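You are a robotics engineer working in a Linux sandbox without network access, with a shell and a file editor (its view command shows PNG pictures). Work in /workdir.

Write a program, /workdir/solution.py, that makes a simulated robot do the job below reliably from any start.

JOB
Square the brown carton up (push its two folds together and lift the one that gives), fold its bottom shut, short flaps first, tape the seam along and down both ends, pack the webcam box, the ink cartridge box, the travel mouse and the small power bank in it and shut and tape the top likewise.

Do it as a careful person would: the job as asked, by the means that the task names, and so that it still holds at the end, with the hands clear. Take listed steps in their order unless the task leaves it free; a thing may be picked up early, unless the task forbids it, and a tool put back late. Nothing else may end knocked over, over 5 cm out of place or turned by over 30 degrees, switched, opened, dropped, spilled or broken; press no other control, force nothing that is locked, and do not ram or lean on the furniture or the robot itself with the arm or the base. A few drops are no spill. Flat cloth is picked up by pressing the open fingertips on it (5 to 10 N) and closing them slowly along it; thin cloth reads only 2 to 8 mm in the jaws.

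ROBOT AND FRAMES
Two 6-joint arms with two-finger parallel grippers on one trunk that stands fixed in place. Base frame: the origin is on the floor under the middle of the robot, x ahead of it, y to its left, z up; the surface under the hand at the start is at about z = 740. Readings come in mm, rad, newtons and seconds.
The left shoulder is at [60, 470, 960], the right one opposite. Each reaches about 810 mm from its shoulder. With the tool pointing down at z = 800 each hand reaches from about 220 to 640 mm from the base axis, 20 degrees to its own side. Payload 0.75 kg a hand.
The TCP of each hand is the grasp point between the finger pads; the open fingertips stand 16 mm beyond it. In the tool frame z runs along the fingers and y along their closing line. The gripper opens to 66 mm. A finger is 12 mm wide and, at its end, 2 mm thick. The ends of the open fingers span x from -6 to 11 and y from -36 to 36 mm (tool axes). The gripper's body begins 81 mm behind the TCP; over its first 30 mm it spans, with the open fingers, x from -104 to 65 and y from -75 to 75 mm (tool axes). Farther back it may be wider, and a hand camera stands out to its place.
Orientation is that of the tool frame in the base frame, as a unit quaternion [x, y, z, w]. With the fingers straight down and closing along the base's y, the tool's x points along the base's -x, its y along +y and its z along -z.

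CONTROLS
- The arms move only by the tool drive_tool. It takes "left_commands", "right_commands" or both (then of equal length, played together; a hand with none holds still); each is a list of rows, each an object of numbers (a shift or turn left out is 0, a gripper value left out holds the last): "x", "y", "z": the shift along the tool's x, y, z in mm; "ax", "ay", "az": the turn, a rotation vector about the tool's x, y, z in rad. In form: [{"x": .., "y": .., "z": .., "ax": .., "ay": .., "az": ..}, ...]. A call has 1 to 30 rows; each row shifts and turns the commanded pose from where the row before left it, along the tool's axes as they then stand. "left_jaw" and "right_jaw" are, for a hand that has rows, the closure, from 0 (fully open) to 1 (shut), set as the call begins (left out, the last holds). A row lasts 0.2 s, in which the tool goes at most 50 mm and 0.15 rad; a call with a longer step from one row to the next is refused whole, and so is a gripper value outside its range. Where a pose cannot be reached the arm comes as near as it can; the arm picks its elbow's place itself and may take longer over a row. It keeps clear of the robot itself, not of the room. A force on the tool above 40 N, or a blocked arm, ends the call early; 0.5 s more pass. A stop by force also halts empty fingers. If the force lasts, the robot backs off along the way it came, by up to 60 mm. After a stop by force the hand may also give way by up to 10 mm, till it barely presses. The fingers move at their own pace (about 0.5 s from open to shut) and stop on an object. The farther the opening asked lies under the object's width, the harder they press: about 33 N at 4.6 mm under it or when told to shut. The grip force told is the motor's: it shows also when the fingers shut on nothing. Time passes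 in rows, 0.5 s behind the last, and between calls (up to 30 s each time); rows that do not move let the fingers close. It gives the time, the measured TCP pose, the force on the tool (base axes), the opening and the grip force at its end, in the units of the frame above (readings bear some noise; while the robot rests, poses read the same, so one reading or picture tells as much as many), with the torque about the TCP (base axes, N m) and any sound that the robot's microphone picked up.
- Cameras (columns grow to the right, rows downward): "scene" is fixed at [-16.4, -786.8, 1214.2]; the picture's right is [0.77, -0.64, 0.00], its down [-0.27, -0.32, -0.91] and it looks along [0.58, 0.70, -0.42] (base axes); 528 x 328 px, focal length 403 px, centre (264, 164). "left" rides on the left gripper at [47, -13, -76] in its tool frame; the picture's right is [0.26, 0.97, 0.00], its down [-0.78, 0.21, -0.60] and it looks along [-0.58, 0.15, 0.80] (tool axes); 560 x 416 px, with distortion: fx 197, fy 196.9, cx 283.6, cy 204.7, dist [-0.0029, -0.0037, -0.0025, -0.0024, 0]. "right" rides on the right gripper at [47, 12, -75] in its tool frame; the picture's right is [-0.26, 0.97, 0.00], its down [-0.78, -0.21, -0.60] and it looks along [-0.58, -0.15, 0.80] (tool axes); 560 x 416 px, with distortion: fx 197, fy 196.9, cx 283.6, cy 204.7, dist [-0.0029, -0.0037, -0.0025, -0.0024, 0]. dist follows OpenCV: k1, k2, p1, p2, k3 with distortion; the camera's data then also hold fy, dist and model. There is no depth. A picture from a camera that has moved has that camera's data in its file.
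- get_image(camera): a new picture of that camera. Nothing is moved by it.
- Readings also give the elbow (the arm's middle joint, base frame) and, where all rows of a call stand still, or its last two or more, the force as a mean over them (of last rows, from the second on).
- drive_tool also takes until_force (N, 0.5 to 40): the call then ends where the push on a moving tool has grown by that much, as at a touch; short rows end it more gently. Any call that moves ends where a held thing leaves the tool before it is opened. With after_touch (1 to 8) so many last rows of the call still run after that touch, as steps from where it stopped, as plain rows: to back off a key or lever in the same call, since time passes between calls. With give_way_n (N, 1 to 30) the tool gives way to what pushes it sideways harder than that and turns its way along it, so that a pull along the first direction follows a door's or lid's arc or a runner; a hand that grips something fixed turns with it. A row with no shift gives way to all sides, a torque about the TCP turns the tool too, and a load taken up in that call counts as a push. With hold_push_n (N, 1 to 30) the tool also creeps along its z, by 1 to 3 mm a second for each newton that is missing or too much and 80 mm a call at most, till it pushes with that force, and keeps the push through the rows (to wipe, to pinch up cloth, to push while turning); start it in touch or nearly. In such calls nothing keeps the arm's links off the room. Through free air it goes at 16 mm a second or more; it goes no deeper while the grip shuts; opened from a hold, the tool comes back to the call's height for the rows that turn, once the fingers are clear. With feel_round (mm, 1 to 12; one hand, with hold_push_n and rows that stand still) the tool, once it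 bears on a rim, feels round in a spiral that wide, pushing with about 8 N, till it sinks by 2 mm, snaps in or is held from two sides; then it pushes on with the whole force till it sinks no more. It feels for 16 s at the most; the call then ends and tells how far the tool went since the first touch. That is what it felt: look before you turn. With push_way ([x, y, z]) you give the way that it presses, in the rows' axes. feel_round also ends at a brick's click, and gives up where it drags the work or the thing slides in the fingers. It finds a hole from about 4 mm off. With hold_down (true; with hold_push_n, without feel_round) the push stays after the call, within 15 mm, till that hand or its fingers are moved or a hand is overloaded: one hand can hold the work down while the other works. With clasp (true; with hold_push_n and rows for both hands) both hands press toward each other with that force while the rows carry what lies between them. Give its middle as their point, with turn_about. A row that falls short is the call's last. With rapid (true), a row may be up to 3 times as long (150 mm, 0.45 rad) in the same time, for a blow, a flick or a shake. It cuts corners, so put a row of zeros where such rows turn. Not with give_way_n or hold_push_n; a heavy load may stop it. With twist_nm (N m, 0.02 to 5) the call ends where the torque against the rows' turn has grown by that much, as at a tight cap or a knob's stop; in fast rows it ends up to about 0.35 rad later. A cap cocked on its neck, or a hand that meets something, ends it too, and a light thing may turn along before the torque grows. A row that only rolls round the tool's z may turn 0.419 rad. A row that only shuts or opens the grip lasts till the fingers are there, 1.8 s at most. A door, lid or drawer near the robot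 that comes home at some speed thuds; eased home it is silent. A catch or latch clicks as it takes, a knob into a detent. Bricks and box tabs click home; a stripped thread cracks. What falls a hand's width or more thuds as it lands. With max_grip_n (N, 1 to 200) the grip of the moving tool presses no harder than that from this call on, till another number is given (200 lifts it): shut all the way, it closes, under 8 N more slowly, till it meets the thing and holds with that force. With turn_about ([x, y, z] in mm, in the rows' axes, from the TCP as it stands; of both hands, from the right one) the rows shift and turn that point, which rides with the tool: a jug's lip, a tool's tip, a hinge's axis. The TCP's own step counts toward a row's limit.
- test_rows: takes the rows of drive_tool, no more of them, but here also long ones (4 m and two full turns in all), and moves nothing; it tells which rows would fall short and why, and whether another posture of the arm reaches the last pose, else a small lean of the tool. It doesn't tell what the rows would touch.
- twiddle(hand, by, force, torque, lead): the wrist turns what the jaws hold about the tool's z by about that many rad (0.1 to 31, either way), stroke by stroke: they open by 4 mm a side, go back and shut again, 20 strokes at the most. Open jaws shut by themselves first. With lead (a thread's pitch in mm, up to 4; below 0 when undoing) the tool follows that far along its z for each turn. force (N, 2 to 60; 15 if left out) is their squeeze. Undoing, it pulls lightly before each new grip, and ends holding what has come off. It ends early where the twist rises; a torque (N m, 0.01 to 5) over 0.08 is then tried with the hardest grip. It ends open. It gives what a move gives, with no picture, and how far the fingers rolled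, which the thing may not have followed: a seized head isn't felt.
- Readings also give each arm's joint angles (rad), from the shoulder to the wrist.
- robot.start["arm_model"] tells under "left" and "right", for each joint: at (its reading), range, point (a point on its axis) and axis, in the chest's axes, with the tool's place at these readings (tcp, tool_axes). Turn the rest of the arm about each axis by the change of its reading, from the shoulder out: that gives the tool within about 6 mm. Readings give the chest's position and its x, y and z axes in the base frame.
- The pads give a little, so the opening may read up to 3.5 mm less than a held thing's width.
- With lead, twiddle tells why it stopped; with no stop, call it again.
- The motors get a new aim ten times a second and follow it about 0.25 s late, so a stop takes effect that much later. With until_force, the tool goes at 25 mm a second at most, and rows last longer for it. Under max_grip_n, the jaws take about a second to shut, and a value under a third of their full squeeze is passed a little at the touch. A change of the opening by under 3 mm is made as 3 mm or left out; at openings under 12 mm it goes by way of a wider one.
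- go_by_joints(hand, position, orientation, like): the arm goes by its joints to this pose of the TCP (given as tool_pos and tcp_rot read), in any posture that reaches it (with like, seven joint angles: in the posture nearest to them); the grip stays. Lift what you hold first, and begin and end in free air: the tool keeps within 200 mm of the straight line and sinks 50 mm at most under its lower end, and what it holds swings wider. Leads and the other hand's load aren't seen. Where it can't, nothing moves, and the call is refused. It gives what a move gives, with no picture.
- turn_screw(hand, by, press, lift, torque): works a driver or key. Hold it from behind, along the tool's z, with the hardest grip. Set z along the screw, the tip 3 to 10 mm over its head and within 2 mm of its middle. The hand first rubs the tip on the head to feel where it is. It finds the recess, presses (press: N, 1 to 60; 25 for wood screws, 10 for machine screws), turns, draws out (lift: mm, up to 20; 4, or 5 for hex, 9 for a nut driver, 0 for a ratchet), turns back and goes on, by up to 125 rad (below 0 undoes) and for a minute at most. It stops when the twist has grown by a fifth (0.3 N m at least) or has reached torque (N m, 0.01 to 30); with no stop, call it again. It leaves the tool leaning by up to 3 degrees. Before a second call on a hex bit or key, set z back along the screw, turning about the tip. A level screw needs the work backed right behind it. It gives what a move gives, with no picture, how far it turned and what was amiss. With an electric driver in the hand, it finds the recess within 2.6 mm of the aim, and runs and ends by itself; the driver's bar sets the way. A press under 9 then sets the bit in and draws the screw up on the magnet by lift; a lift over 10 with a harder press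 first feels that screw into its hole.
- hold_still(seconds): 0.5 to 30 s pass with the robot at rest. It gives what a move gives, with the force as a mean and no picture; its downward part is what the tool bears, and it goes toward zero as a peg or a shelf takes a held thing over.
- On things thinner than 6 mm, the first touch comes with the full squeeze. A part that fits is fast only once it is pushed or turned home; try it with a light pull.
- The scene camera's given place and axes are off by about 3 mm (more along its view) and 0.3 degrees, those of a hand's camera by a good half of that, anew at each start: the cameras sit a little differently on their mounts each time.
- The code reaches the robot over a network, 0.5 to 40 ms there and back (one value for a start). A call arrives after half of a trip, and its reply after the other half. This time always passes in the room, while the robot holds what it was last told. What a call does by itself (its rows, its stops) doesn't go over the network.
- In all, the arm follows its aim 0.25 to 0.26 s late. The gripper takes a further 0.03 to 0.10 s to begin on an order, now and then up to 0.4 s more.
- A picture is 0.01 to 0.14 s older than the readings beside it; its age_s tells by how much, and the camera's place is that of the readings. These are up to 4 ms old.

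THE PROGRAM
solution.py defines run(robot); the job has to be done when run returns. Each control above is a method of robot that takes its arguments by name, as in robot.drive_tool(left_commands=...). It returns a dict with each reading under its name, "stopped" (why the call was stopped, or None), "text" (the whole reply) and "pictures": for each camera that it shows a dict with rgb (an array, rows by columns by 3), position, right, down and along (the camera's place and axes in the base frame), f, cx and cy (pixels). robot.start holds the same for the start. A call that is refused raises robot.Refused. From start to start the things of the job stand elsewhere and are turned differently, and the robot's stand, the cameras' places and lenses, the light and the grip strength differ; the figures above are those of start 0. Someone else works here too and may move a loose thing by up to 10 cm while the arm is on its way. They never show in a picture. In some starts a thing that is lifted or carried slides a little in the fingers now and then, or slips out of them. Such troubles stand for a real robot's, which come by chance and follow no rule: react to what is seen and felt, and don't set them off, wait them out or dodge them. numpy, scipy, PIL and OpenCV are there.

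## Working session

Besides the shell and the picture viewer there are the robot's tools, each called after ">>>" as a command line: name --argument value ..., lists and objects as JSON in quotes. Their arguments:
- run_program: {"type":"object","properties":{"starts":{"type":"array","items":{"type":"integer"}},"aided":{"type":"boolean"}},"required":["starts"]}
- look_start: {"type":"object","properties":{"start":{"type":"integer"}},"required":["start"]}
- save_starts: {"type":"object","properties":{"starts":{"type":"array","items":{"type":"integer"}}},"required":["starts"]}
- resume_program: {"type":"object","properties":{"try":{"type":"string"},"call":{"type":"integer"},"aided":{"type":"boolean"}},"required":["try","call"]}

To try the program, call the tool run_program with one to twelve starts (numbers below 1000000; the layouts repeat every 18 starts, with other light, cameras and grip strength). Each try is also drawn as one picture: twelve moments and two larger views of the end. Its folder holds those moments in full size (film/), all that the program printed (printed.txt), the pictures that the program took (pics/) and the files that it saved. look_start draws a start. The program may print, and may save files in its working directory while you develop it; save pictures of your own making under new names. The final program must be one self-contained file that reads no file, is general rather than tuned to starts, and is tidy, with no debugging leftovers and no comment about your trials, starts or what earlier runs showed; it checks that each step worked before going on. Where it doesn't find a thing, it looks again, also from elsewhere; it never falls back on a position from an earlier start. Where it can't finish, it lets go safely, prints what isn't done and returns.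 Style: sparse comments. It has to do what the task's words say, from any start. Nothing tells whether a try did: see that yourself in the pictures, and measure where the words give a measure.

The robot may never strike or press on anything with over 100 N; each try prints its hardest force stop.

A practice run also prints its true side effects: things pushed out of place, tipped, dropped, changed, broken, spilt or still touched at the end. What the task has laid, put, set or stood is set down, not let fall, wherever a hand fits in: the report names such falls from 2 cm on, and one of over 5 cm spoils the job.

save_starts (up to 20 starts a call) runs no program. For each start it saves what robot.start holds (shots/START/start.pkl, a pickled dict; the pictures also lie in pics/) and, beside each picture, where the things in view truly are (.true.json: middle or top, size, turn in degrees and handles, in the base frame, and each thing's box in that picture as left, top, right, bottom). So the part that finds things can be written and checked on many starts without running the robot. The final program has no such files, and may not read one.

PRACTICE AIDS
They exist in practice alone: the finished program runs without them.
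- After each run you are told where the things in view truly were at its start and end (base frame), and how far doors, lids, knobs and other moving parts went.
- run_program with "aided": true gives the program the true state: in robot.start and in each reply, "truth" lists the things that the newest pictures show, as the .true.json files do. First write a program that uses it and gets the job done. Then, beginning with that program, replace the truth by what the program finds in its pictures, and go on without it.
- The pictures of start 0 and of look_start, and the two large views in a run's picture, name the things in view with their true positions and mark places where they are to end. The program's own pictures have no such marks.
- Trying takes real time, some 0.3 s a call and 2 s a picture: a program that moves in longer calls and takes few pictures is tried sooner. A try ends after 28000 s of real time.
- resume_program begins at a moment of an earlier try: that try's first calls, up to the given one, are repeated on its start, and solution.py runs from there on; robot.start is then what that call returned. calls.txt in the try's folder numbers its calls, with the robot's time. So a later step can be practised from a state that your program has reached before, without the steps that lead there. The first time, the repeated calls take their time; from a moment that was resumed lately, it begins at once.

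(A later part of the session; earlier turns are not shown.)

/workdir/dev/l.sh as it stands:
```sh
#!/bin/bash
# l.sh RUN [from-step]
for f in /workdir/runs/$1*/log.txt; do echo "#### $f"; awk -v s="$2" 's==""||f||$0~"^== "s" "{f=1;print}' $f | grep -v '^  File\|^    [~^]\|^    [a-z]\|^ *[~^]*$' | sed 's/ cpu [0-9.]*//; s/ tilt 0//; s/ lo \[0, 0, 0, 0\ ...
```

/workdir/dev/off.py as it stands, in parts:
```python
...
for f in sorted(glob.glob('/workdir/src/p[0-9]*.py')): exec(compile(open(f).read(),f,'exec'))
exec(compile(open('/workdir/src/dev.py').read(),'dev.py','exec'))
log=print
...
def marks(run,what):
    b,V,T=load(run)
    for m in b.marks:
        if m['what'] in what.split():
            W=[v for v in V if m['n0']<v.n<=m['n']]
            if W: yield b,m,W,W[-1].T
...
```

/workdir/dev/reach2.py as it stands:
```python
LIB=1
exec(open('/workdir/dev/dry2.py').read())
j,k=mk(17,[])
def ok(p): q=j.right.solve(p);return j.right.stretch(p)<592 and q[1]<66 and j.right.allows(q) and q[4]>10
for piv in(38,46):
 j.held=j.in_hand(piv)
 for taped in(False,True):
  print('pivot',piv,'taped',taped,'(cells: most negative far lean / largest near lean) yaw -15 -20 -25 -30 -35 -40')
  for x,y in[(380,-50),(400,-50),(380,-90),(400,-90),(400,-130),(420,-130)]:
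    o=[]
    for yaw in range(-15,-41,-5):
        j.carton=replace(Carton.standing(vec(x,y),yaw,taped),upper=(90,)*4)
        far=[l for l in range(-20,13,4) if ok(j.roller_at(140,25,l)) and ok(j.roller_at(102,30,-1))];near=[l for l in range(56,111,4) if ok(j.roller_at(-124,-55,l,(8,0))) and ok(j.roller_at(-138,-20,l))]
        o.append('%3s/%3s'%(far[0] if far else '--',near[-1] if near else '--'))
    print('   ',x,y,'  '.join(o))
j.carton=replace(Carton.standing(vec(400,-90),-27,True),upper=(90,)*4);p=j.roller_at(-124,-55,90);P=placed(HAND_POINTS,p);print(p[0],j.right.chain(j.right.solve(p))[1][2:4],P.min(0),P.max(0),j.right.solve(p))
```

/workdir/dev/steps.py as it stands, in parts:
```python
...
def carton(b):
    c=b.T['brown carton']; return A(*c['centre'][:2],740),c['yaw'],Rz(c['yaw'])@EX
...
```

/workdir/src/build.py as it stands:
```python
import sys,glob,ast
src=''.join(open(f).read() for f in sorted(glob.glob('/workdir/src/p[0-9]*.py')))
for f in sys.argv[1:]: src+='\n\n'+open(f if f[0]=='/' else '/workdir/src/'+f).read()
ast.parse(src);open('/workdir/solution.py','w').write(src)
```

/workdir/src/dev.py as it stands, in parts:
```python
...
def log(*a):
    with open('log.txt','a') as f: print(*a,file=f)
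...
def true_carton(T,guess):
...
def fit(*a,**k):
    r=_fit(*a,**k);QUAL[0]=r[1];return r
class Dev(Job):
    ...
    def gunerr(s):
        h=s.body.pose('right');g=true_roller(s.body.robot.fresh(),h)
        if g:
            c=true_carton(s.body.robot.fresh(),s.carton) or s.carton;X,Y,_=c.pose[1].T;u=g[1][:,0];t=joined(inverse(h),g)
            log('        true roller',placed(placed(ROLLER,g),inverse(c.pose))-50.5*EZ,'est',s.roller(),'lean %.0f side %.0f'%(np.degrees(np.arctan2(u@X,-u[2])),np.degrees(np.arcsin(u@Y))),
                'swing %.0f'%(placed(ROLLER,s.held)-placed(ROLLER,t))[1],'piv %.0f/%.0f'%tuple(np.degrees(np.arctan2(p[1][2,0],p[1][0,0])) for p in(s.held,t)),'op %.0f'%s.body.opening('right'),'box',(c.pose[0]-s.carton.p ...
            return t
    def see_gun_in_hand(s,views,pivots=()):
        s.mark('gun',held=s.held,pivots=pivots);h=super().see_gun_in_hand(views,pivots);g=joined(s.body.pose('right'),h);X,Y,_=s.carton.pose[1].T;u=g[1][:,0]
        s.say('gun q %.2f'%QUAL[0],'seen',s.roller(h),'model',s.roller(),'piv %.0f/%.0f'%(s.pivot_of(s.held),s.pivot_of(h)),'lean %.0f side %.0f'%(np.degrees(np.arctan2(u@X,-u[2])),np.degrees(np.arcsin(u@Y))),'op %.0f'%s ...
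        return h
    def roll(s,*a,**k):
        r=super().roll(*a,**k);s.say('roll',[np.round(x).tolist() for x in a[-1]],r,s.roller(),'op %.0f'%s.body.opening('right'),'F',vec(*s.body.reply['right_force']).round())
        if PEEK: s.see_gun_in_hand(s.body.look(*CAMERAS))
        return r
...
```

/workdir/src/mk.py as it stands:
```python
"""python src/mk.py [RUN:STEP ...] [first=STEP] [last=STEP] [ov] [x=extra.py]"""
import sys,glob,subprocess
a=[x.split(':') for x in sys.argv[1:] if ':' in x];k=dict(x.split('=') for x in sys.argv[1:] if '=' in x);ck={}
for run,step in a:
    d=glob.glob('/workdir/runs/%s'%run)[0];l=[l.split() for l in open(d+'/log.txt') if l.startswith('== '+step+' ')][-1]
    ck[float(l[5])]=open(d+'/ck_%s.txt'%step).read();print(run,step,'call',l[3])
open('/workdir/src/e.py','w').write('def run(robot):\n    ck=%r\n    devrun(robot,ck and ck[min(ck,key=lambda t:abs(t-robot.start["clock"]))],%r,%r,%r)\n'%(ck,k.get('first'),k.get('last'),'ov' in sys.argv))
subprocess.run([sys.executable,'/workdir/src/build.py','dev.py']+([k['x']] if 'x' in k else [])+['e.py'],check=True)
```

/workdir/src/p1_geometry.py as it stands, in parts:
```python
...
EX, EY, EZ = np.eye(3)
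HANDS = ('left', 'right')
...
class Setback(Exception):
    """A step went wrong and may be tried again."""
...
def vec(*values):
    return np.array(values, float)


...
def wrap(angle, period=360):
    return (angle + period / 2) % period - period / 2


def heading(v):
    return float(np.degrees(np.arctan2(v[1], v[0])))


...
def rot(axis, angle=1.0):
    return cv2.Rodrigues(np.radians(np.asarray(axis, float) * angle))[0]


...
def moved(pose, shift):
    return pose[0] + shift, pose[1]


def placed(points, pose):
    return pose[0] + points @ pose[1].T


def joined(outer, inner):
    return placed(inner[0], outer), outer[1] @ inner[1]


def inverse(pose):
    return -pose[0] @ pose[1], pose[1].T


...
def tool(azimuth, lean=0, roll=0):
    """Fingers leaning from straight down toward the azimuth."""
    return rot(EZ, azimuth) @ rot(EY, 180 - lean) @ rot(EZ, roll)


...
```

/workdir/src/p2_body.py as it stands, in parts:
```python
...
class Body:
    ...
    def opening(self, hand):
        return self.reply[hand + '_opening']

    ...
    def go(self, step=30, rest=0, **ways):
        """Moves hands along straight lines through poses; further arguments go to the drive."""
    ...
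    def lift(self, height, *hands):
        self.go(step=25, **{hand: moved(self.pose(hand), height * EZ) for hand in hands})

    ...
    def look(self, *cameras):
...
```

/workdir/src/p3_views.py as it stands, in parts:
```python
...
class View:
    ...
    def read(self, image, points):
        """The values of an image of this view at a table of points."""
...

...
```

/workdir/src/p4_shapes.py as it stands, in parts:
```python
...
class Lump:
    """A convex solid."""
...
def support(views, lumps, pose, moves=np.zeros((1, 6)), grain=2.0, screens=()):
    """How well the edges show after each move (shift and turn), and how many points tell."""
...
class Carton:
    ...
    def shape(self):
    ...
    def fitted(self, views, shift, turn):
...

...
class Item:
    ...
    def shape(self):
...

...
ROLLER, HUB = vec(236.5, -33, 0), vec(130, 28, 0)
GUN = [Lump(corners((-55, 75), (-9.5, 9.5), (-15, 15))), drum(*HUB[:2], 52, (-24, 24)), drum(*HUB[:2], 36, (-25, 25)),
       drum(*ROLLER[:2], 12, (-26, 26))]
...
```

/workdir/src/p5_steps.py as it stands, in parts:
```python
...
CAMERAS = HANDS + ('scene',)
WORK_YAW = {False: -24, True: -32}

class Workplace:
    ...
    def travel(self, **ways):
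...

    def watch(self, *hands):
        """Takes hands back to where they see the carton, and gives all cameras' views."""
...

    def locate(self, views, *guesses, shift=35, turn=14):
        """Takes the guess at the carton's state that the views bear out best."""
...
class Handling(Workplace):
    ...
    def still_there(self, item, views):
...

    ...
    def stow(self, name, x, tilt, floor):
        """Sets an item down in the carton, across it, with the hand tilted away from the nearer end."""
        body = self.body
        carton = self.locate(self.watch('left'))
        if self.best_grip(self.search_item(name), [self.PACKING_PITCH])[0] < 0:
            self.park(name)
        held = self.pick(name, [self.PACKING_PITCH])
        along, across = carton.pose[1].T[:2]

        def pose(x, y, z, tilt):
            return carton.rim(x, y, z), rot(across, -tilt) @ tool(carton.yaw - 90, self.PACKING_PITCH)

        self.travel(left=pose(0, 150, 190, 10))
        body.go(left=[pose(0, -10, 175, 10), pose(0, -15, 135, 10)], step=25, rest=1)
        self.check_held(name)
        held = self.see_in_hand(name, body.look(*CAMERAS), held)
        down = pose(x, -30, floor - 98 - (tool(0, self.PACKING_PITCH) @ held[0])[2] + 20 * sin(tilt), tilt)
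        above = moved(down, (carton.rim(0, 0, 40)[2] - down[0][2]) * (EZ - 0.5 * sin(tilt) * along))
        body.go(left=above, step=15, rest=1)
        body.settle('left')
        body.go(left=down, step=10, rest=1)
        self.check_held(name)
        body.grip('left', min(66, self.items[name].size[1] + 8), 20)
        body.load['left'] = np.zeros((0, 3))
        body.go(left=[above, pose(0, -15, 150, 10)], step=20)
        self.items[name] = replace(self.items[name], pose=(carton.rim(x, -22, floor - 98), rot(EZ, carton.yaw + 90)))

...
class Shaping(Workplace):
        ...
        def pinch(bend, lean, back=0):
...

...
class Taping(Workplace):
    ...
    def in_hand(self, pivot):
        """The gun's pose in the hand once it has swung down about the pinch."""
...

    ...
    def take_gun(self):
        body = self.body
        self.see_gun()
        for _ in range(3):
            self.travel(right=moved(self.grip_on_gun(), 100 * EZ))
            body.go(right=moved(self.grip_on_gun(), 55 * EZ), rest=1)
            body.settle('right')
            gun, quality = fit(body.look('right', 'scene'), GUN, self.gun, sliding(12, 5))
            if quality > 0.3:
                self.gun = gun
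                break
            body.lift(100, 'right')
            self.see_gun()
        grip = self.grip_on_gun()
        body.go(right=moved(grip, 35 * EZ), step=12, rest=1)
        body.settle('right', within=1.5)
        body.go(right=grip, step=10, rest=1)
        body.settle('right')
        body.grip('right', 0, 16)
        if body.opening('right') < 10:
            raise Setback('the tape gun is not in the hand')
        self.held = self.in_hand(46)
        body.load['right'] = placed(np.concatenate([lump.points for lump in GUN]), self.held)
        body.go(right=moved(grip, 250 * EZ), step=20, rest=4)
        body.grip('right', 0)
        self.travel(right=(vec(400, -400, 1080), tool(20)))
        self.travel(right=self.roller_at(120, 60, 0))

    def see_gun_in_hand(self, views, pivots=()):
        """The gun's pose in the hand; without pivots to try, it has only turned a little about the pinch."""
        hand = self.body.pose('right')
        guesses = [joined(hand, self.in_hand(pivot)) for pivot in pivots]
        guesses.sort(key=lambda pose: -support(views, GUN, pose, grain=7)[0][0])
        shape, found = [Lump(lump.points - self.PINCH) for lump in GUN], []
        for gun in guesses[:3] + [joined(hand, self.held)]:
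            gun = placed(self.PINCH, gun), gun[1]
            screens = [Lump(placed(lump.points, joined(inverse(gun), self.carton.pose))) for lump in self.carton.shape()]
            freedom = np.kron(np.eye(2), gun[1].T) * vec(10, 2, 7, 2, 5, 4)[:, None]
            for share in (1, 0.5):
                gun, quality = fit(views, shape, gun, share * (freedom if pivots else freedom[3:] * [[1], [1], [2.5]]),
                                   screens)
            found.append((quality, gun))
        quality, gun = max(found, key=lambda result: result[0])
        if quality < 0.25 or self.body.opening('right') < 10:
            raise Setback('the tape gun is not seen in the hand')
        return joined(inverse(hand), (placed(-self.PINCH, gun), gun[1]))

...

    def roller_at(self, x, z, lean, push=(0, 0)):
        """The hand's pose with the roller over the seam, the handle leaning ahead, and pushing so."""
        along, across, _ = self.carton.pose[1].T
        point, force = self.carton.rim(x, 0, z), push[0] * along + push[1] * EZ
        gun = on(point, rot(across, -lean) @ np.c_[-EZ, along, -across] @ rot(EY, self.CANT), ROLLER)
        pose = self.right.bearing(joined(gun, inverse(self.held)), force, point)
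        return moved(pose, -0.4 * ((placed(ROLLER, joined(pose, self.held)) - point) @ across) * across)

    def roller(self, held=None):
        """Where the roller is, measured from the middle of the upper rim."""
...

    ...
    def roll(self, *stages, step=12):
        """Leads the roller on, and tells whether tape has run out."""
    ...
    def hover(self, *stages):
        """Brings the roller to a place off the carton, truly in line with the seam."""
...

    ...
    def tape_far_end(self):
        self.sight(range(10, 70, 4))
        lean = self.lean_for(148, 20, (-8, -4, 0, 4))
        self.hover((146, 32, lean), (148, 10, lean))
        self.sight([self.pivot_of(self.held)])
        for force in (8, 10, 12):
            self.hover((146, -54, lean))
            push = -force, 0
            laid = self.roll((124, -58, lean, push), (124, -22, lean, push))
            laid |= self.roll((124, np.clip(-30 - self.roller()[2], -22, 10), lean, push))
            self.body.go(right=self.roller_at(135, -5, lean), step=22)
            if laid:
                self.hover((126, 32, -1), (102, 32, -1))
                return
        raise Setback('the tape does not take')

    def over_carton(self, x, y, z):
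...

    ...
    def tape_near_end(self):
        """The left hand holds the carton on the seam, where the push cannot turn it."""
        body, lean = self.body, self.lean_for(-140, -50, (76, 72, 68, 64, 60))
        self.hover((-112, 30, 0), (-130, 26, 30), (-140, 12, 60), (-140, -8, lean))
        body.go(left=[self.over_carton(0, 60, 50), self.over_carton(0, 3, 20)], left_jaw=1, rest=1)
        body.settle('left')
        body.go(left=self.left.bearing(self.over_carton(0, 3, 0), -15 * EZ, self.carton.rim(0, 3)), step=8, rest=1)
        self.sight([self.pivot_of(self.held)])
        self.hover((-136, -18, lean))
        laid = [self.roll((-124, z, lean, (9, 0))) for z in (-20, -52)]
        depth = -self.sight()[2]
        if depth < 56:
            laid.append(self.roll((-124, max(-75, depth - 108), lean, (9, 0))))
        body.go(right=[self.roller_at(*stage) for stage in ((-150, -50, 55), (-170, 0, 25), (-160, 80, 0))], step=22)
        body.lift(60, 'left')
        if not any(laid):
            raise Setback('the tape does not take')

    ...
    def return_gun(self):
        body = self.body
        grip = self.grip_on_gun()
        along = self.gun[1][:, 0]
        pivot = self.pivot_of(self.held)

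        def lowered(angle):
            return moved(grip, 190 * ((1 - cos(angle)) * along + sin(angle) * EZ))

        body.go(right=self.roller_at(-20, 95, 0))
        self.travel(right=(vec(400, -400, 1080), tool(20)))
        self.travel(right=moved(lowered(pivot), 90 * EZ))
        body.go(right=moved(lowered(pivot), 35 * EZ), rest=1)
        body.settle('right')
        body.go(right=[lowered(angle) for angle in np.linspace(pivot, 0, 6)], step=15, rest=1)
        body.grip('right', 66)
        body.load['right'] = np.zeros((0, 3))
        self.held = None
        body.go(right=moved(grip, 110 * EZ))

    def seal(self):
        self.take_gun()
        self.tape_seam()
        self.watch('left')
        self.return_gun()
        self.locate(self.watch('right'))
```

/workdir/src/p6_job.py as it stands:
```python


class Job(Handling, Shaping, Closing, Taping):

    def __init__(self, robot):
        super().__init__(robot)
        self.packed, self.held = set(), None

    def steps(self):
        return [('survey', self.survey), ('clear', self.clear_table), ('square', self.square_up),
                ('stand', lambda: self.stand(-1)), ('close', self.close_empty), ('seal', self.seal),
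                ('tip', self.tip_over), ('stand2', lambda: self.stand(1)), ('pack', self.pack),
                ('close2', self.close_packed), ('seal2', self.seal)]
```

```bash
cd /workdir && dev/l.sh 065 seal | tail -50; cat dev/dry2.py; ls runs | tail -12; nproc; free -g | head -2
```

```text
#### /workdir/runs/065_start17/log.txt

== seal call 333 clock 419.2 real 0
 354 455s locate q 0.79 [401.3 -51.9 866.5] yaw -35.3 sh 90 up [90,90,90,88]  err [0.2 2.6] 0.8
 354 455s gun q 0.66 seen [125.2 -24.4 52.3] model [117.7 -2.2 54.5] piv 42/36 lean -0 side -7 op 21
 359 460s locate q 0.79 [400.8 -53.7 866.5] yaw -35.6 sh 90 up [90,90,90,88]  err [-0.4 0.9] 0.5
 359 460s gun q 0.67 seen [152.7 3.5 6.7] model [148.2 3.2 9.3] piv 36/36 lean -6 side -1 op 21
 !! 363 467.6 None ['heard: rip,rip']
 363 468s roll [124,-22,-8,[-8,0]] True [103.7 0.3 -24.1] op 24 F [ 6. -3. -11.]
 366 468s gun q 0.68 seen [124. -3.7 -30.6] model [103.7 0.3 -24.1] piv 36/37 lean -6 side -3 op 24
 367 469s roll [124,-6.0,-8,[-8,0]] True [103.4 1. 0.1] op 24 F [ -1. -6. -11.]
 370 469s gun q 0.65 seen [123.7 -2.1 -6.4] model [103.4 1. 0.1] piv 36/37 lean -6 side -2 op 24
 376 474s locate q 0.79 [401. -52.6 866.5] yaw -35.2 sh 90 up [90,90,90,88]  err [-0.4 1.7] 0.9
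 376 474s gun q 0.66 seen [103.9 -5.1 28.7] model [104. -2.2 32. ] piv 36/36 lean -1 side -3 op 20
 378 478s roll [90,12,-1,[0,-15]] True [101.1 -0.1 12.6] op 20 F [10. 5. 9.]
 381 478s gun q 0.66 seen [95.5 -5.6 14.1] model [101.1 -0.1 12.6] piv 36/34 lean -1 side -3 op 20
 382 481s roll [25,12,0,[0,-15]] True [37.8 0.5 12.5] op 20 F [10. 7. 9.]
 385 481s gun q 0.71 seen [32.2 -5.2 14. ] model [37.8 0.5 12.5] piv 36/34 lean 1 side -4 op 20
 389 486s locate q 0.56 [401.4 -54.1 866.5] yaw -36.5 sh 90 up [90,90,90,88]  err [-0.6 -0.7] -0.3
 389 486s gun q 0.63 seen [29.1 -8.9 15.1] model [35.9 2. 12.7] piv 36/32 lean 0 side -5 op 20
 390 489s roll [-39.0,12,0,[0,-15]] True [-27.9 -0.3 12.9] op 20 F [ 8. 7. 10.]
 393 489s gun q 0.59 seen [-34.6 -1.5 14. ] model [-27.9 -0.3 12.9] piv 32/32 lean 1 side -2 op 20
 396 489s locate q 0.53 [402.5 -52.7 866.5] yaw -36.7 sh 90 up [90,90,90,88]  err [-0.2 -0.1] -0.7
 396 489s gun q 0.57 seen [-34.1 -4.1 14. ] model [-28. -2.2 12.9] piv 32/32 lean 1 side -2 op 20
 397 492s roll [-90.0,12,0,[0,-15]] True [-78.8 -2.1 13.1] op 20 F [-3. -8. -1.]
 400 492s gun q 0.59 seen [-84.4 2. 13.5] model [-78.8 -2.1 13.1] piv 32/33 lean 1 side -1 op 20
 403 492s locate q 0.48 [401.6 -51.1 866.5] yaw -36.2 sh 90 up [90,90,90,88]  err [-1. 1.5] -0.2
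 403 492s gun q 0.61 seen [-82.5 2.2 13.5] model [-77.1 -2. 13.1] piv 32/33 lean 1 side -1 op 20
 404 495s roll [-112.0,12,0,[0,-15]] True [-100. -0.8 12.8] op 20 F [-3. -9. -0.]
 407 495s gun q 0.65 seen [-106.9 -0.9 13.7] model [-100. -0.8 12.8] piv 33/32 lean 2 side -2 op 20
 416 507s locate q 0.50 [402.9 -51.3 866.5] yaw -40.5 sh 90 up [90,90,90,88]
 BAD err [ 0.1 5. -0.1] -4.5 true [402.8 -56.4 866.6] yaw -36.0 sh 90 up [90,90,90,90] lo [0,0,0,4]
 416 507s gun q 0.48 seen [-156.3 14.9 -28.6] model [-144.2 6. -11.6] piv 33/34 lean 63 side 0 op 20
 419 513s roll [-124,-20,68,[9,0]] True [-97.3 1.1 -11.2] op 24 F [-4. 4. -8.]
 422 513s gun q 0.45 seen [-116.1 8.5 -39.9] model [-97.3 1.1 -11.2] piv 34/36 lean 60 side -4 op 24
 423 514s roll [-124,-52,68,[9,0]] False [-92.8 -0.2 -39.9] op 25 F [-6. 22. -7.]
 426 514s gun q 0.44 seen [-113.1 1.6 -69.5] model [-92.8 -0.2 -39.9] piv 34/34 lean 60 side -4 op 25
 429 514s locate q 0.47 [410.9 -58.5 866.6] yaw -40.6 sh 90 up [90,90,90,88]
 BAD err [ 7.3 -1.1 -0. ] -4.6 true [403.6 -57.4 866.6] yaw -35.9 sh 90 up [90,90,90,90] lo [0,0,0,4]
 429 514s gun q 0.55 seen [-123.1 -29.1 -70.6] model [-94. 0.3 -39.9] piv 34/24 lean 59 side -14 op 25
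 !! 430 519.7 None ['heard: snap']
 !! 432 522.6 stopped in row 6 (left hand): the force on the tool passed its limit at 40 N (the readings are from after the stop); the commanded pose is now the measured one ['stopped in row 6 (left hand): the 
FAILED seal ravel
 for share in shares] for hand,(way,costs) in routes.items()},rest,**ways)
<run_path>.Setback: stopped in row 6 (left hand): the force on the tool passed its limit at 40 N (the readings are from after the stop); the commanded pose is now the measured one
 true [402.5 -53.5 866.5] yaw -35.9 sh 90 up [90,90,90,90] lo [0,0,0,2]
end call 435 clock 522.6 real 206

exec(open('/workdir/dev/off.py').read())
import traceback
class Kin:
    def __init__(s,start):
        s.start=dict(start);s.r=dict(start);s.arms={h:Arm(h) for h in HANDS};s.Q={h:[] for h in HANDS};s.t=0;s.job=None;s.gap=999
    def drive_tool(s,**kw):
        r=dict(s.r,stopped=None,text='heard: rip');P={}
        for h in HANDS:
            p=vec(*r[h+'_tool_pos']),Rotation.from_quat(r[h+'_tcp_rot']).as_matrix();P[h]=[p]
            for row in kw.get(h+'_commands',[]):
                d=vec(*row.values());assert norm(d[:3])<=50 and norm(d[3:])<=.15,d
                p=p[0]+p[1]@d[:3],p[1]@rot(np.degrees(d[3:]));q=s.arms[h].solve(p);s.Q[h].append(np.r_[q,s.arms[h].stretch(p),placed(HAND_POINTS,p)[:,2].min()-740]);P[h].append(p)
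            r[h+'_tool_pos']=p[0];r[h+'_tcp_rot']=Rotation.from_matrix(p[1]).as_quat();r[h+'_joint angles']=np.radians(np.insert(s.arms[h].solve(p),2,0))
            if h+'_jaw' in kw: r[h+'_opening']=max(66*(1-kw[h+'_jaw']),s.w if h=='left' else 19)
        n=max(map(len,P.values()));s.t+=.5+.2*(n-1)
        for i in range(0,n,2):
            a,b=(placed(HAND_POINTS[::4],P[h][min(i,len(P[h])-1)]) for h in HANDS)
            if norm(a.mean(0)-b.mean(0))<330: s.gap=min(s.gap,np.linalg.norm(a[:,None]-b[None],axis=2).min())
        s.r=r;return r
    def hold_still(s,seconds): s.t+=seconds;return s.r
    def report(s,tag):
        o=[]
        for h,Q in s.Q.items():
            if Q: Q=np.array(Q);o.append('%s q2<%.0f q3<%.0f q4 %.0f..%.0f q5>%.0f q6 %.0f..%.0f str %.0f low %.0f jump %.0f'%(h[0],Q[:,1].max(),Q[:,2].max(),Q[:,3].min(),Q[:,3].max(),Q[:,4].min(),Q[:,5].min(),Q[:,5].max(),Q[:,6].max(),Q[:,7].min(),np.abs(np.diff(Q[:,:6],axis=0)).max() if len(Q)>1 else 0))
        print('%-17s t%4.0f gap %3.0f'%(tag,s.t,s.gap),' | '.join(o));s.Q={h:[] for h in HANDS};s.gap=999
class Dry(Job):
    def locate(s,views,*g,**k):
        s.carton=g[0] if g else s.carton;return s.carton
    def see_shear(s,views,shears): return s.carton.shear
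    def see_flaps(s,views,idx,angles=0): return min(s.carton.upper[i] for i in idx)
    def see_item(s,name,views,reach): s.body.robot.w=s.items[name].size[1];return s.items[name]
    def see_gun_in_hand(s,*a): return s.held
    def still_there(s,*a): return True
    def see_in_hand(s,n,v,held): return held
    def pop(s,lean):
        Job.pop(s,lean);s.carton=s.carton.sheared(10);return True
    def raise_walls(s):
        s.see_shear=lambda *a:85;Job.raise_walls(s);s.carton=s.carton.sheared(85)
def mk(st,verbose):
    f='/workdir/v/stock%d.pkl'%st
    b,V,T=load('05[67]_start%d'%st) if not os.path.exists(f) else (None,)*3
    if b:
        j=Job(FakeRobot(b.reply));j.body=b;j.take_stock(V);pickle.dump(({k:v for k,v in j.__dict__.items() if k not in('body','left','right')},b.reply),open(f,'wb'))
    d,rep=pickle.load(open(f,'rb'));k=Kin(rep);k.w=0;j=Dry(k);j.__dict__.update(d);j.body.look=lambda *c:[];j.body.SAG=np.zeros(3)
    for n in verbose:
        def wrapf(f,n=n):
            def g(*a,**kw):
                k.report('  ..') if any(k.Q.values()) and 0 else None
                r=f(*a,**kw);k.report(' '+n);return r
            return g
        setattr(j,n,wrapf(getattr(j,n)))
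    return j,k
if 'LIB' not in globals():
    upto=sys.argv[1]
    for st in map(int,sys.argv[2:]):
        j,k=mk(st,'drag pop stow fold_short_flaps fold_long_flaps take_gun tape_far_end tape_top tape_near_end'.split() if upto=='seal2' else ['drag']);print('start',st)
        find_gun=lambda *a:j.gun
        fit=lambda v,l,p,*a:(p,1)
        Carton.evidence=lambda s,*a:s.shear
        for n,f in j.steps()[1:]:
            try: f()
            except Exception as e: print(n,'FAILED',traceback.format_exc()[-600:]);break
            k.report(n)
            if n=='clear': print('    ',[(i.name[:3],i.pose[0][:2].round().tolist(),round(heading(i.pose[1][:,0]))) for i in j.items.values()])
            if n==upto: break
058_start8
059_start0
059_start17
059_start8
060_start17
061_start0
061_start3
061_start8
062_start17
063_start17
064_start17
065_start17
2
               total        used        free      shared  buff/cache   available
Mem:               3           0           3           0           0           3
```

```bash
cd /workdir && export OMP_NUM_THREADS=1 OPENBLAS_NUM_THREADS=1 && cat > dev/g5.py <<'EOF'
exec(open('/workdir/dev/off.py').read())
for run in sys.argv[1:]:
  print(run)
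  for b,m,W,T in marks(run,'locate'):
    if m['tag'] not in('seal','seal2'): continue
    c=m['carton'];tr=true_carton(T,c)
    if tr is None: continue
    o=[]
    for cams in(('left','right','scene'),('right','scene'),('scene',),('right',)):
        V=[v for v in W[-3:] if v.camera in cams];s,q=c.fitted(V,14,7);n=support(V,s.shape(),s.pose)[1]
        o.append('%5.1f %5.1f %5.1f q%.2f n%3d'%(*(s.pose[0]-tr.pose[0])[:2],wrap(s.yaw-tr.yaw),q,n))
    print(m['n'],' | '.join(o))
EOF
python dev/g5.py 065_start17 061_start0 060_start17; python dev/reach2.py
```

```text
065_start17
354   0.2   2.6   0.8 q0.79 n1258 |   1.5   1.7   0.8 q0.62 n314 |   1.5   1.7   0.8 q0.62 n314 |  -1.1   1.6   3.6 q0.00 n  0
359  -0.4   0.9   0.5 q0.79 n1270 |   1.3   1.3   0.6 q0.64 n319 |   1.3   1.3   0.6 q0.64 n319 |   0.1   2.6   0.8 q0.00 n  0
376  -0.4   1.7   0.9 q0.79 n1261 |   1.1   1.6   0.7 q0.62 n319 |   1.1   1.6   0.7 q0.62 n319 |  -0.6   0.6   0.4 q0.00 n  0
389  -0.6  -0.7  -0.3 q0.56 n855 |   1.4   0.7   0.5 q0.60 n343 |   1.4   0.7   0.5 q0.60 n343 |  -1.0   0.8   1.0 q0.00 n  0
396  -0.2  -0.1  -0.7 q0.53 n863 |   1.0   0.5   0.5 q0.64 n359 |   0.7   1.1   0.5 q0.64 n341 |  -1.3  -1.5  -0.5 q0.00 n  0
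403  -1.0   1.5  -0.2 q0.48 n891 |  -0.6  -1.8  -1.4 q0.58 n378 |   0.9   0.4   0.1 q0.65 n347 |  23.0 -15.9  -6.7 q0.55 n 58
416   0.1   5.0  -4.5 q0.50 n616 |   0.9   0.9   0.7 q0.65 n332 |   0.9   0.9   0.7 q0.65 n332 |  -1.2   5.3  -0.1 q0.00 n  0
429   7.3  -1.1  -4.6 q0.47 n616 |   1.0  -0.3   0.6 q0.66 n338 |   1.0  -0.3   0.6 q0.66 n338 |  -0.8   1.0  -0.1 q0.00 n  0
061_start0
208   3.0   2.2   0.7 q0.78 n1028 |   0.6   0.9   0.9 q0.49 n188 |   0.6   0.9   0.9 q0.49 n188 |   1.8   1.9   0.1 q0.00 n  0
060_start17
352  -0.7   0.7   0.5 q0.80 n1268 |   1.1   1.6   0.6 q0.63 n317 |   1.1   1.6   0.6 q0.63 n317 |  -1.1   1.6   3.6 q0.00 n  0
pivot 38 taped False (cells: most negative far lean / largest near lean) yaw -15 -20 -25 -30 -35 -40
    380 -50   4/108   -4/108  -12/104  -20/ 96  -20/ 84  -20/ 60
    400 -50   8/108    4/108   -4/104  -12/ 96  -20/ 88  -20/ 64
    380 -90   0/108   -8/108  -16/108  -20/104  -20/ 96  -20/ 88
    400 -90   4/108   -4/108   -8/108  -16/104  -20/ 96  -20/ 88
    400 -130   0/108   -4/108  -12/108  -20/108  -20/104  -20/100
    420 -130   4/108    0/108   -8/108  -12/108  -20/108  -20/100
pivot 38 taped True (cells: most negative far lean / largest near lean) yaw -15 -20 -25 -30 -35 -40
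    380 -50  -8/100  -12/ 96  -20/ 88  -20/ 84  -20/ 76  -20/ 64
    400 -50  -4/100   -8/ 96  -16/ 92  -20/ 84  -20/ 76  -20/ 68
    380 -90 -12/100  -20/100  -20/ 96  -20/ 92  -20/ 84  -20/ 76
    400 -90  -8/104  -12/100  -20/ 96  -20/ 92  -20/ 84  -20/ 76
    400 -130  -8/104  -16/104  -20/100  -20/ 96  -20/ 92  -20/ 84
    420 -130  -4/104   -8/104  -16/100  -20/ 96  -20/ 92  -20/ 88
pivot 46 taped False (cells: most negative far lean / largest near lean) yaw -15 -20 -25 -30 -35 -40
    380 -50  --/108    4/104    0/ 96   -8/ 88  -20/ 64  -20/ --
    400 -50  --/108   --/104    4/100    0/ 88  -12/ 68  -20/ --
    380 -90   4/108    0/108   -4/104  -12/ 96  -20/ 88  -20/ 68
    400 -90  --/108    4/108    0/104   -8/100  -16/ 92  -20/ 72
    400 -130   4/108    0/108   -4/108  -12/104  -20/100  -20/ 92
    420 -130  --/108    4/108    0/108   -4/108  -12/100  -20/ 92
pivot 46 taped True (cells: most negative far lean / largest near lean) yaw -15 -20 -25 -30 -35 -40
    380 -50   0/ 96   -8/ 92  -12/ 84  -20/ 76  -20/ 68  -20/ --
    400 -50   4/ 96    0/ 92   -8/ 84  -16/ 80  -20/ 68  -20/ --
    380 -90  -4/100  -12/ 96  -16/ 92  -20/ 84  -20/ 80  -20/ 72
    400 -90   0/100   -4/ 96  -12/ 92  -20/ 88  -20/ 80  -20/ 72
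    400 -130  -4/100   -8/100  -16/ 96  -20/ 92  -20/ 88  -20/ 80
    420 -130   0/104   -4/100   -8/ 96  -16/ 92  -20/ 88  -20/ 80
[126.1  68.7 820.9] [[ -14.6 -184.1 1039. ]
 [ -66.7   15.2  820.9]] [-95.3 -23.8 745.9] [144.2 155.7 895.9] [104.6  63.8  72.8 -90.6  89.4  46.6]
```

```bash
cd /workdir && export OMP_NUM_THREADS=1 OPENBLAS_NUM_THREADS=1 && python - <<'EOF'
import re
p='src/p5_steps.py';s=open(p).read()
a=s.index("    def see_gun_in_hand(self");b=s.index("    def roller_at(self")
s=s[:a]+'''    def pivoted(self, angle):
        return joined((np.zeros(3), rot(EY, -angle)), self.held)

    def see_gun_in_hand(self, views, anew):
        """The gun's pose in the hand. Unless it is seen anew, it has only turned about the pinch."""
        hand = self.body.pose('right')
        guesses = [joined(hand, self.pivoted(angle)) for angle in range(-28, 25, 4)]
        guesses.sort(key=lambda pose: -support(views, GUN, pose, grain=7)[0][0])
        shape, found = [Lump(lump.points - self.PINCH) for lump in GUN], []
        for gun in guesses[:2] + [joined(hand, self.held)]:
            gun = placed(self.PINCH, gun), gun[1]
            screens = [Lump(placed(lump.points, joined(inverse(gun), self.carton.pose))) for lump in self.carton.shape()]
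            freedom = np.kron(np.eye(2), gun[1].T) * vec(10, 2, 7, 2, 5, 4)[:, None]
            for share in (1, 0.5):
                gun, quality = fit(views, shape, gun, share * (freedom if anew else freedom[3:] * [[1], [1], [2.5]]),
                                   screens)
            found.append((quality, gun))
        quality, gun = max(found, key=lambda result: result[0])
        if quality < 0.25 or self.body.opening('right') < 10:
            raise Setback('the tape gun is not seen in the hand')
        return joined(inverse(hand), (placed(-self.PINCH, gun), gun[1]))

    @staticmethod
    def pivot_of(held):
        return heading(placed(ROLLER, held)[[0, 2]])

    def follow(self, view):
        """Follows the carton's small shifts in the scene camera, as the hands' cameras are too near."""
        seen, quality = (self.sighted or self.carton).fitted([view], 16, 8)
        if quality > 0.35:
            if self.sighted:
                self.carton = replace(self.carton, pose=joined(seen.pose, joined(inverse(self.sighted.pose), self.carton.pose)))
            self.sighted = seen

    def sight(self, anew=False):
        """Sees the carton and the gun. Under load only the gun's pivoting counts, as the rest springs back."""
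        views = self.body.look('left', 'scene')
        self.follow(views[-1])
        seen = self.see_gun_in_hand(views, anew)
        self.held = seen if anew else self.pivoted(self.pivot_of(seen) - self.pivot_of(self.held))
        return self.roller(seen)

'''+s[b:]
s=s.replace("self.sight([self.pivot_of(self.held)])","self.sight(True)")
s=s.replace("        self.sight(range(10, 70, 4))\n","        self.sighted = None\n        self.sight(True)\n")
s=s.replace("self.held = self.in_hand(46)","self.held = self.in_hand(40)")
s=s.replace("""        return moved(pose, -0.4 * ((placed""","""        return moved(pose, -0.4 * (push[0] <= 0) * ((placed""")
s=s.replace("(76, 72, 68, 64, 60))","(82, 78, 74, 70, 66, 62))")
s=s.replace("""        self.hover((-136, -18, lean))
        laid = [self.roll((-124, z, lean, (9, 0))) for z in (-20, -52)]""","""        self.hover((-134, -20, lean))
        laid = [self.roll((-124, z, lean, (8, 0))) for z in (-22, -54)]""")
s=s.replace("max(-75, depth - 108), lean, (9, 0))","max(-75, depth - 110), lean, (8, 0))")
s=s.replace("""        body.lift(60, 'left')
        if not any(laid):""","""        body.go(left=[self.over_carton(0, 10, 50), self.over_carton(30, 150, 120)])
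        if not any(laid):""")
s=s.replace("""        body.go(right=self.roller_at(-20, 95, 0))
        self.travel(right=(vec(400, -400, 1080), tool(20)))
        self.travel(right=moved(lowered""","""        body.go(right=self.roller_at(-20, 95, 0))
        self.travel(right=(vec(400, -400, 1080), tool(20)))
        self.travel(right=moved(lowered""")
s=s.replace("""        self.watch('left')
        self.return_gun()
        self.locate(self.watch('right'))""","""        self.return_gun()
        self.locate(self.watch(*HANDS))""")
s=s.replace("WORK_YAW = {False: -24, True: -32}","WORK_YAW = {False: -21, True: -30}")
open(p,'w').write(s)
p='src/dev.py';s=open(p).read()
s=s.replace("def see_gun_in_hand(s,views,pivots=()):","def see_gun_in_hand(s,views,pivots=False):")
s=s.replace("'op %.0f'%s.body.opening('right'))\n        return h","'op %.0f'%s.body.opening('right'));s.gunerr()\n        return h")
s=s.replace("s.see_gun_in_hand(s.body.look(*CAMERAS))","s.see_gun_in_hand(s.body.look('left','scene'))")
a=s.index("            log('        true roller'");b=s.index("            return t\n")
s=s[:a]+"""            log('        err true',placed(placed(ROLLER,g),inverse(c.pose)).round()-50*EZ,'box',(s.carton.pose[0]-c.pose[0])[:2].round(),round(s.carton.yaw-c.yaw,1))
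"""+s[b:]
open(p,'w').write(s)
p='src/p6_job.py';s=open(p).read()
s=s.replace("self.packed, self.held = set(), None","self.packed, self.held, self.sighted = set(), None, None")
open(p,'w').write(s)
p='dev/dry2.py';s=open(p).read()
s=s.replace("    def still_there(s,*a)","    def follow(s,*a): pass\n    def still_there(s,*a)").replace("j.body.look=lambda *c:[]","j.body.look=lambda *c:[None]")
open(p,'w').write(s)
EOF
python dev/dry2.py seal2 17 | cut -c1-220; cat dev/smoke.py
```

```text
start 17
clear             t  73 gap 999 l q2<55 q3<132 q4 -45..51 q5>16 q6 -126..73 str 534 low -2 jump 9 | r q2<-25 q3<146 q4 29..37 q5>33 q6 -96..-41 str 301 low 271 jump 9
     [('ink', [492.0, 264.0], 120), ('web', [540.0, 364.0], -65), ('tra', [364.0, 348.0], -90), ('sma', [588.0, 156.0], -40)]
 drag             t  89 gap  12 l q2<58 q3<107 q4 -0..2 q5>32 q6 -3..0 str 552 low -5 jump 4 | r q2<37 q3<146 q4 -0..37 q5>5 q6 -96..0 str 440 low -4 jump 9
 pop              t  97 gap 999 l q2<37 q3<108 q4 5..59 q5>25 q6 -8..10 str 406 low -26 jump 3 | r q2<33 q3<132 q4 6..50 q5>45 q6 -134..-15 str 377 low -5 jump 9
square            t 132 gap  16 l q2<41 q3<123 q4 2..105 q5>25 q6 -59..55 str 571 low -33 jump 11 | r q2<28 q3<114 q4 2..47 q5>48 q6 -123..-4 str 440 low 38 jump 9
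stand             t 147 gap  35 l q2<35 q3<106 q4 -91..-7 q5>51 q6 2..48 str 567 low 121 jump 9
 fold_short_flaps t 166 gap  22 l q2<34 q3<94 q4 -18..8 q5>48 q6 -51..40 str 528 low 125 jump 7 | r q2<43 q3<112 q4 2..30 q5>58 q6 -43..-4 str 566 low 125 jump 7
 fold_long_flaps  t 180 gap   5 l q2<31 q3<94 q4 -9..32 q5>43 q6 -38..42 str 521 low 139 jump 5 | r q2<21 q3<117 q4 2..23 q5>24 q6 -30..65 str 536 low 139 jump 7
 fold_long_flaps  t 189 gap   5 r q2<17 q3<111 q4 21..29 q5>27 q6 44..55 str 448 low 139 jump 5
close             t 201 gap  32 l q2<29 q3<94 q4 -32..30 q5>42 q6 36..58 str 518 low 154 jump 7 | r q2<15 q3<106 q4 2..26 q5>32 q6 -4..57 str 446 low 164 jump 5
 take_gun         t 230 gap 166 r q2<29 q3<116 q4 -0..29 q5>36 q6 -37..156 str 588 low 1 jump 7
 tape_far_end     t 240 gap  75 r q2<32 q3<72 q4 30..39 q5>51 q6 -53..-39 str 587 low 287 jump 6
 tape_top         t 258 gap  25 l q2<25 q3<106 q4 -30..24 q5>35 q6 40..55 str 491 low 177 jump 7 | r q2<26 q3<84 q4 21..37 q5>44 q6 -49..-31 str 570 low 334 jump 5
 tape_near_end    t 279 gap  58 l q2<30 q3<98 q4 16..25 q5>34 q6 46..64 str 505 low 128 jump 5 | r q2<43 q3<94 q4 -95..19 q5>39 q6 -28..48 str 517 low 104 jump 11
seal              t 304 gap 109 l q2<15 q3<94 q4 2..25 q5>56 q6 -3..45 str 504 low 279 jump 2 | r q2<28 q3<116 q4 0..23 q5>36 q6 -29..158 str 552 low 1 jump 6
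tip               t 327 gap 108 l q2<38 q3<99 q4 1..59 q5>40 q6 -99..-2 str 547 low 137 jump 8 | r q2<45 q3<127 q4 3..104 q5>45 q6 -163..-6 str 405 low 2 jump 9
stand2            t 345 gap 149 l q2<43 q3<117 q4 -27..152 q5>8 q6 -77..59 str 552 low 121 jump 11
 stow             t 374 gap 149 l q2<51 q3<113 q4 -23..34 q5>29 q6 -91..46 str 570 low 26 jump 8
 stow             t 404 gap 999 l q2<55 q3<113 q4 0..34 q5>40 q6 -91..-2 str 570 low 26 jump 8
 stow             t 434 gap 999 l q2<53 q3<132 q4 1..50 q5>33 q6 -125..-3 str 570 low 4 jump 8
 stow             t 463 gap 999 l q2<54 q3<113 q4 1..27 q5>37 q6 -91..-2 str 570 low 3 jump 7
pack              t 463 gap 999 
 fold_short_flaps t 482 gap  22 l q2<35 q3<113 q4 -9..19 q5>30 q6 -68..-4 str 551 low 51 jump 7 | r q2<46 q3<123 q4 2..31 q5>46 q6 -39..-4 str 552 low 78 jump 6
 fold_long_flaps  t 495 gap   8 l q2<34 q3<92 q4 -2..46 q5>39 q6 -53..17 str 482 low 65 jump 5
 fold_long_flaps  t 508 gap   6 r q2<44 q3<119 q4 10..21 q5>13 q6 -18..73 str 570 low 65 jump 9
close2            t 519 gap  41 l q2<31 q3<108 q4 -40..43 q5>22 q6 10..59 str 477 low 80 jump 10 | r q2<23 q3<117 q4 2..17 q5>16 q6 -4..75 str 422 low 90 jump 6
 take_gun         t 549 gap 999 r q2<28 q3<116 q4 0..25 q5>36 q6 -35..156 str 535 low 1 jump 7
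 tape_far_end     t 559 gap 102 r q2<32 q3<79 q4 27..48 q5>40 q6 -54..-36 str 549 low 202 jump 4
 tape_top         t 576 gap  25 l q2<25 q3<115 q4 -35..39 q5>17 q6 11..54 str 430 low 103 jump 10 | r q2<22 q3<91 q4 9..37 q5>26 q6 -48..-14 str 518 low 259 jump 5
 tape_near_end    t 596 gap  67 l q2<34 q3<104 q4 35..40 q5>28 q6 22..35 str 494 low 57 jump 4 | r q2<62 q3<91 q4 -89..5 q5>26 q6 -8..53 str 575 low 54 jump 10
seal2             t 621 gap 118 l q2<22 q3<113 q4 2..34 q5>51 q6 -4..24 str 491 low 206 jump 1 | r q2<28 q3<117 q4 -5..15 q5>36 q6 -19..158 str 496 low 1 jump 7
"""runs solution.py on a fake robot: recorded survey, then kinematics with blank-ish pictures"""
LIB=1
exec(open('/workdir/dev/dry2.py').read())
import runpy
d=pickle.load(open('/workdir/runs/057_start17/data.pkl','rb'));S={s['n']:s for s in d['shots']}
class Fake(Kin):
    n=0;w=50
    def get_image(s,camera):
        s.n+=1;x=S.get(s.n) or [x for x in S.values() if x['camera']==camera][-1];p=dict(x['pic']);p['rgb']=cv2.imdecode(p['rgb'],1)
        return dict(pictures={camera:p},truth=[dict(t,name=k) for k,t in x['T'].items()],text='',stopped=None)
    def drive_tool(s,**k):
        s.n+=1;r=Kin.drive_tool(s,**k)
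        if s.n+1 in S: s.r=r=S[s.n+1]['reply']
        return r
os.makedirs('/tmp/smoke',exist_ok=True);os.chdir('/tmp/smoke');os.system('rm -f *')
runpy.run_path('/workdir/solution.py')['run'](Fake(S[1]['reply']))
print(open('log.txt').read()[-1500:] if os.path.exists('log.txt') else '')
```

```bash
cd /workdir && export OMP_NUM_THREADS=1 OPENBLAS_NUM_THREADS=1 && python src/mk.py 059_start17:seal ov
```

```text
059_start17 seal call 333
```

>>> resume_program --try "059_start17" --call 333 --aided true

```text
start 17: the program ran to its end; ended at 518 s after 86 calls; force stops 0; side effects: spares gun is still touched; picture: runs/066_start17/film.png
truly, at the start (base frame, mm): brown carton middle [430.0, -156.0, 742.0], turned -78.0 degrees; webcam box middle [330.0, 61.0, 765.0], turned -174.0 degrees; brown carton inside top [386.0, -165.0, 818.0], turned -78.0 degrees; ink cartridge box middle [507.0, 255.0, 764.0], turned 125.0 degrees; travel mouse middle [452.0, 78.0, 756.0], turned -115.0 degrees; small power bank middle [588.0, 127.0, 751.0], turned 7.0 degrees; brown carton left wall middle [422.0, -122.0, 748.0], turned to 2.0 degrees (shut 90.0, open 0.0); brown carton left bottom flap middle [339.0, -139.0, 748.0], turned to 0.0 degrees (shut 90.0, open 0.0); brown carton back bottom flap middle [374.0, -321.0, 751.0], turned to 0.0 degrees (shut 90.0, open 0.0); brown carton front bottom flap middle [343.0, -175.0, 742.0], turned to 0.0 degrees (shut 90.0, open 0.0); brown carton back wall middle [461.0, -303.0, 751.0], turned to 178.0 degrees (shut 90.0, open 0.0); brown carton left top flap middle [505.0, -104.0, 748.0], turned to 0.0 degrees (shut 90.0, open 0.0); brown carton right bottom flap middle [385.0, -355.0, 744.0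], turned to -0.0 degrees (shut 90.0, open 0.0); brown carton right wall middle [468.0, -337.0, 744.0], turned to 2.0 degrees (shut 90.0, open 0.0); brown carton front top flap middle [517.0, -138.0, 742.0], turned to 0.0 degrees (shut 90.0, open 0.0); brown carton back top flap middle [548.0, -284.0, 751.0], turned to 0.0 degrees (shut 90.0, open 0.0)
truly, at the end (base frame, mm): brown carton middle [358.0, -116.0, 866.0], turned -36.0 degrees; webcam box middle [492.0, 398.0, 765.0], turned 91.0 degrees; brown carton inside top [402.0, -53.0, 911.0], turned -36.0 degrees; ink cartridge box middle [507.0, 255.0, 764.0], turned 125.0 degrees; travel mouse middle [396.0, 348.0, 756.0], turned 4.0 degrees; small power bank middle [300.0, 357.0, 751.0], turned -93.0 degrees; blue tape gun middle [312.0, 14.0, 1123.0], turned 17.0 degrees; brown carton back bottom flap middle [424.0, -21.0, 917.0], turned to 90.3 degrees (shut 90.0, open 0.0); brown carton back wall middle [446.0, 10.0, 866.0], turned to 89.7 degrees (shut 90.0, open 0.0); brown carton right bottom flap middle [462.0, -96.0, 913.0], turned to 90.1 degrees (shut 90.0, open 0.0); brown carton front bottom flap middle [380.0, -85.0, 917.0], turned to 89.6 degrees (shut 90.0, open 0.0); brown carton right wall middle [493.0, -118.0, 866.0], turned to 90.3 degrees (shut 90.0, open 0.0); brown carton back top flap middle [446.0, 10.0, 778.0], turned to 0.2 degrees (shut 90.0, open 0.0); brown carton right top flap middle [493.0, -118.0, 782.0], turned to -0.0 degrees (shut 90.0, open 0.0); brown carton left top flap middle [311.0, 12.0, 782.0], turned to 0.0 degrees (shut 90.0, open 0.0); brown carton front top flap middle [358.0, -115.0, 778.0], turned to 1.2 degrees (shut 90.0, open 0.0)
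truly, parts that move: brown carton left wall turns from 90 (shut) to 0 (open) degrees: 2 at the start, 2 to 90.3 on the way, 90.3 at the end; brown carton left bottom flap turns from 90 (shut) to 0 (open) degrees: 0 at the start, 0 to 90 on the way, 90 at the end; brown carton back bottom flap turns from 90 (shut) to 0 (open) degrees: 0 at the start, 0 to 90.3 on the way, 90.3 at the end; brown carton front bottom flap turns from 90 (shut) to 0 (open) degrees: 0 at the start, 0 to 89.7 on the way, 89.6 at the end; brown carton back wall turns from 90 (shut) to 0 (open) degrees: 178 at the start, 89.7 to 178 on the way, 89.7 at the end; brown carton left top flap turns from 90 (shut) to 0 (open) degrees: 0 at the start, 0 to 0 on the way, 0 at the end; brown carton right bottom flap turns from 90 (shut) to 0 (open) degrees: -0 at the start, -0 to 90.1 on the way, 90.1 at the end; brown carton right wall turns from 90 (shut) to 0 (open) degrees: 2 at the start, 2 to 90.3 on the way, 90.3 at the end
```

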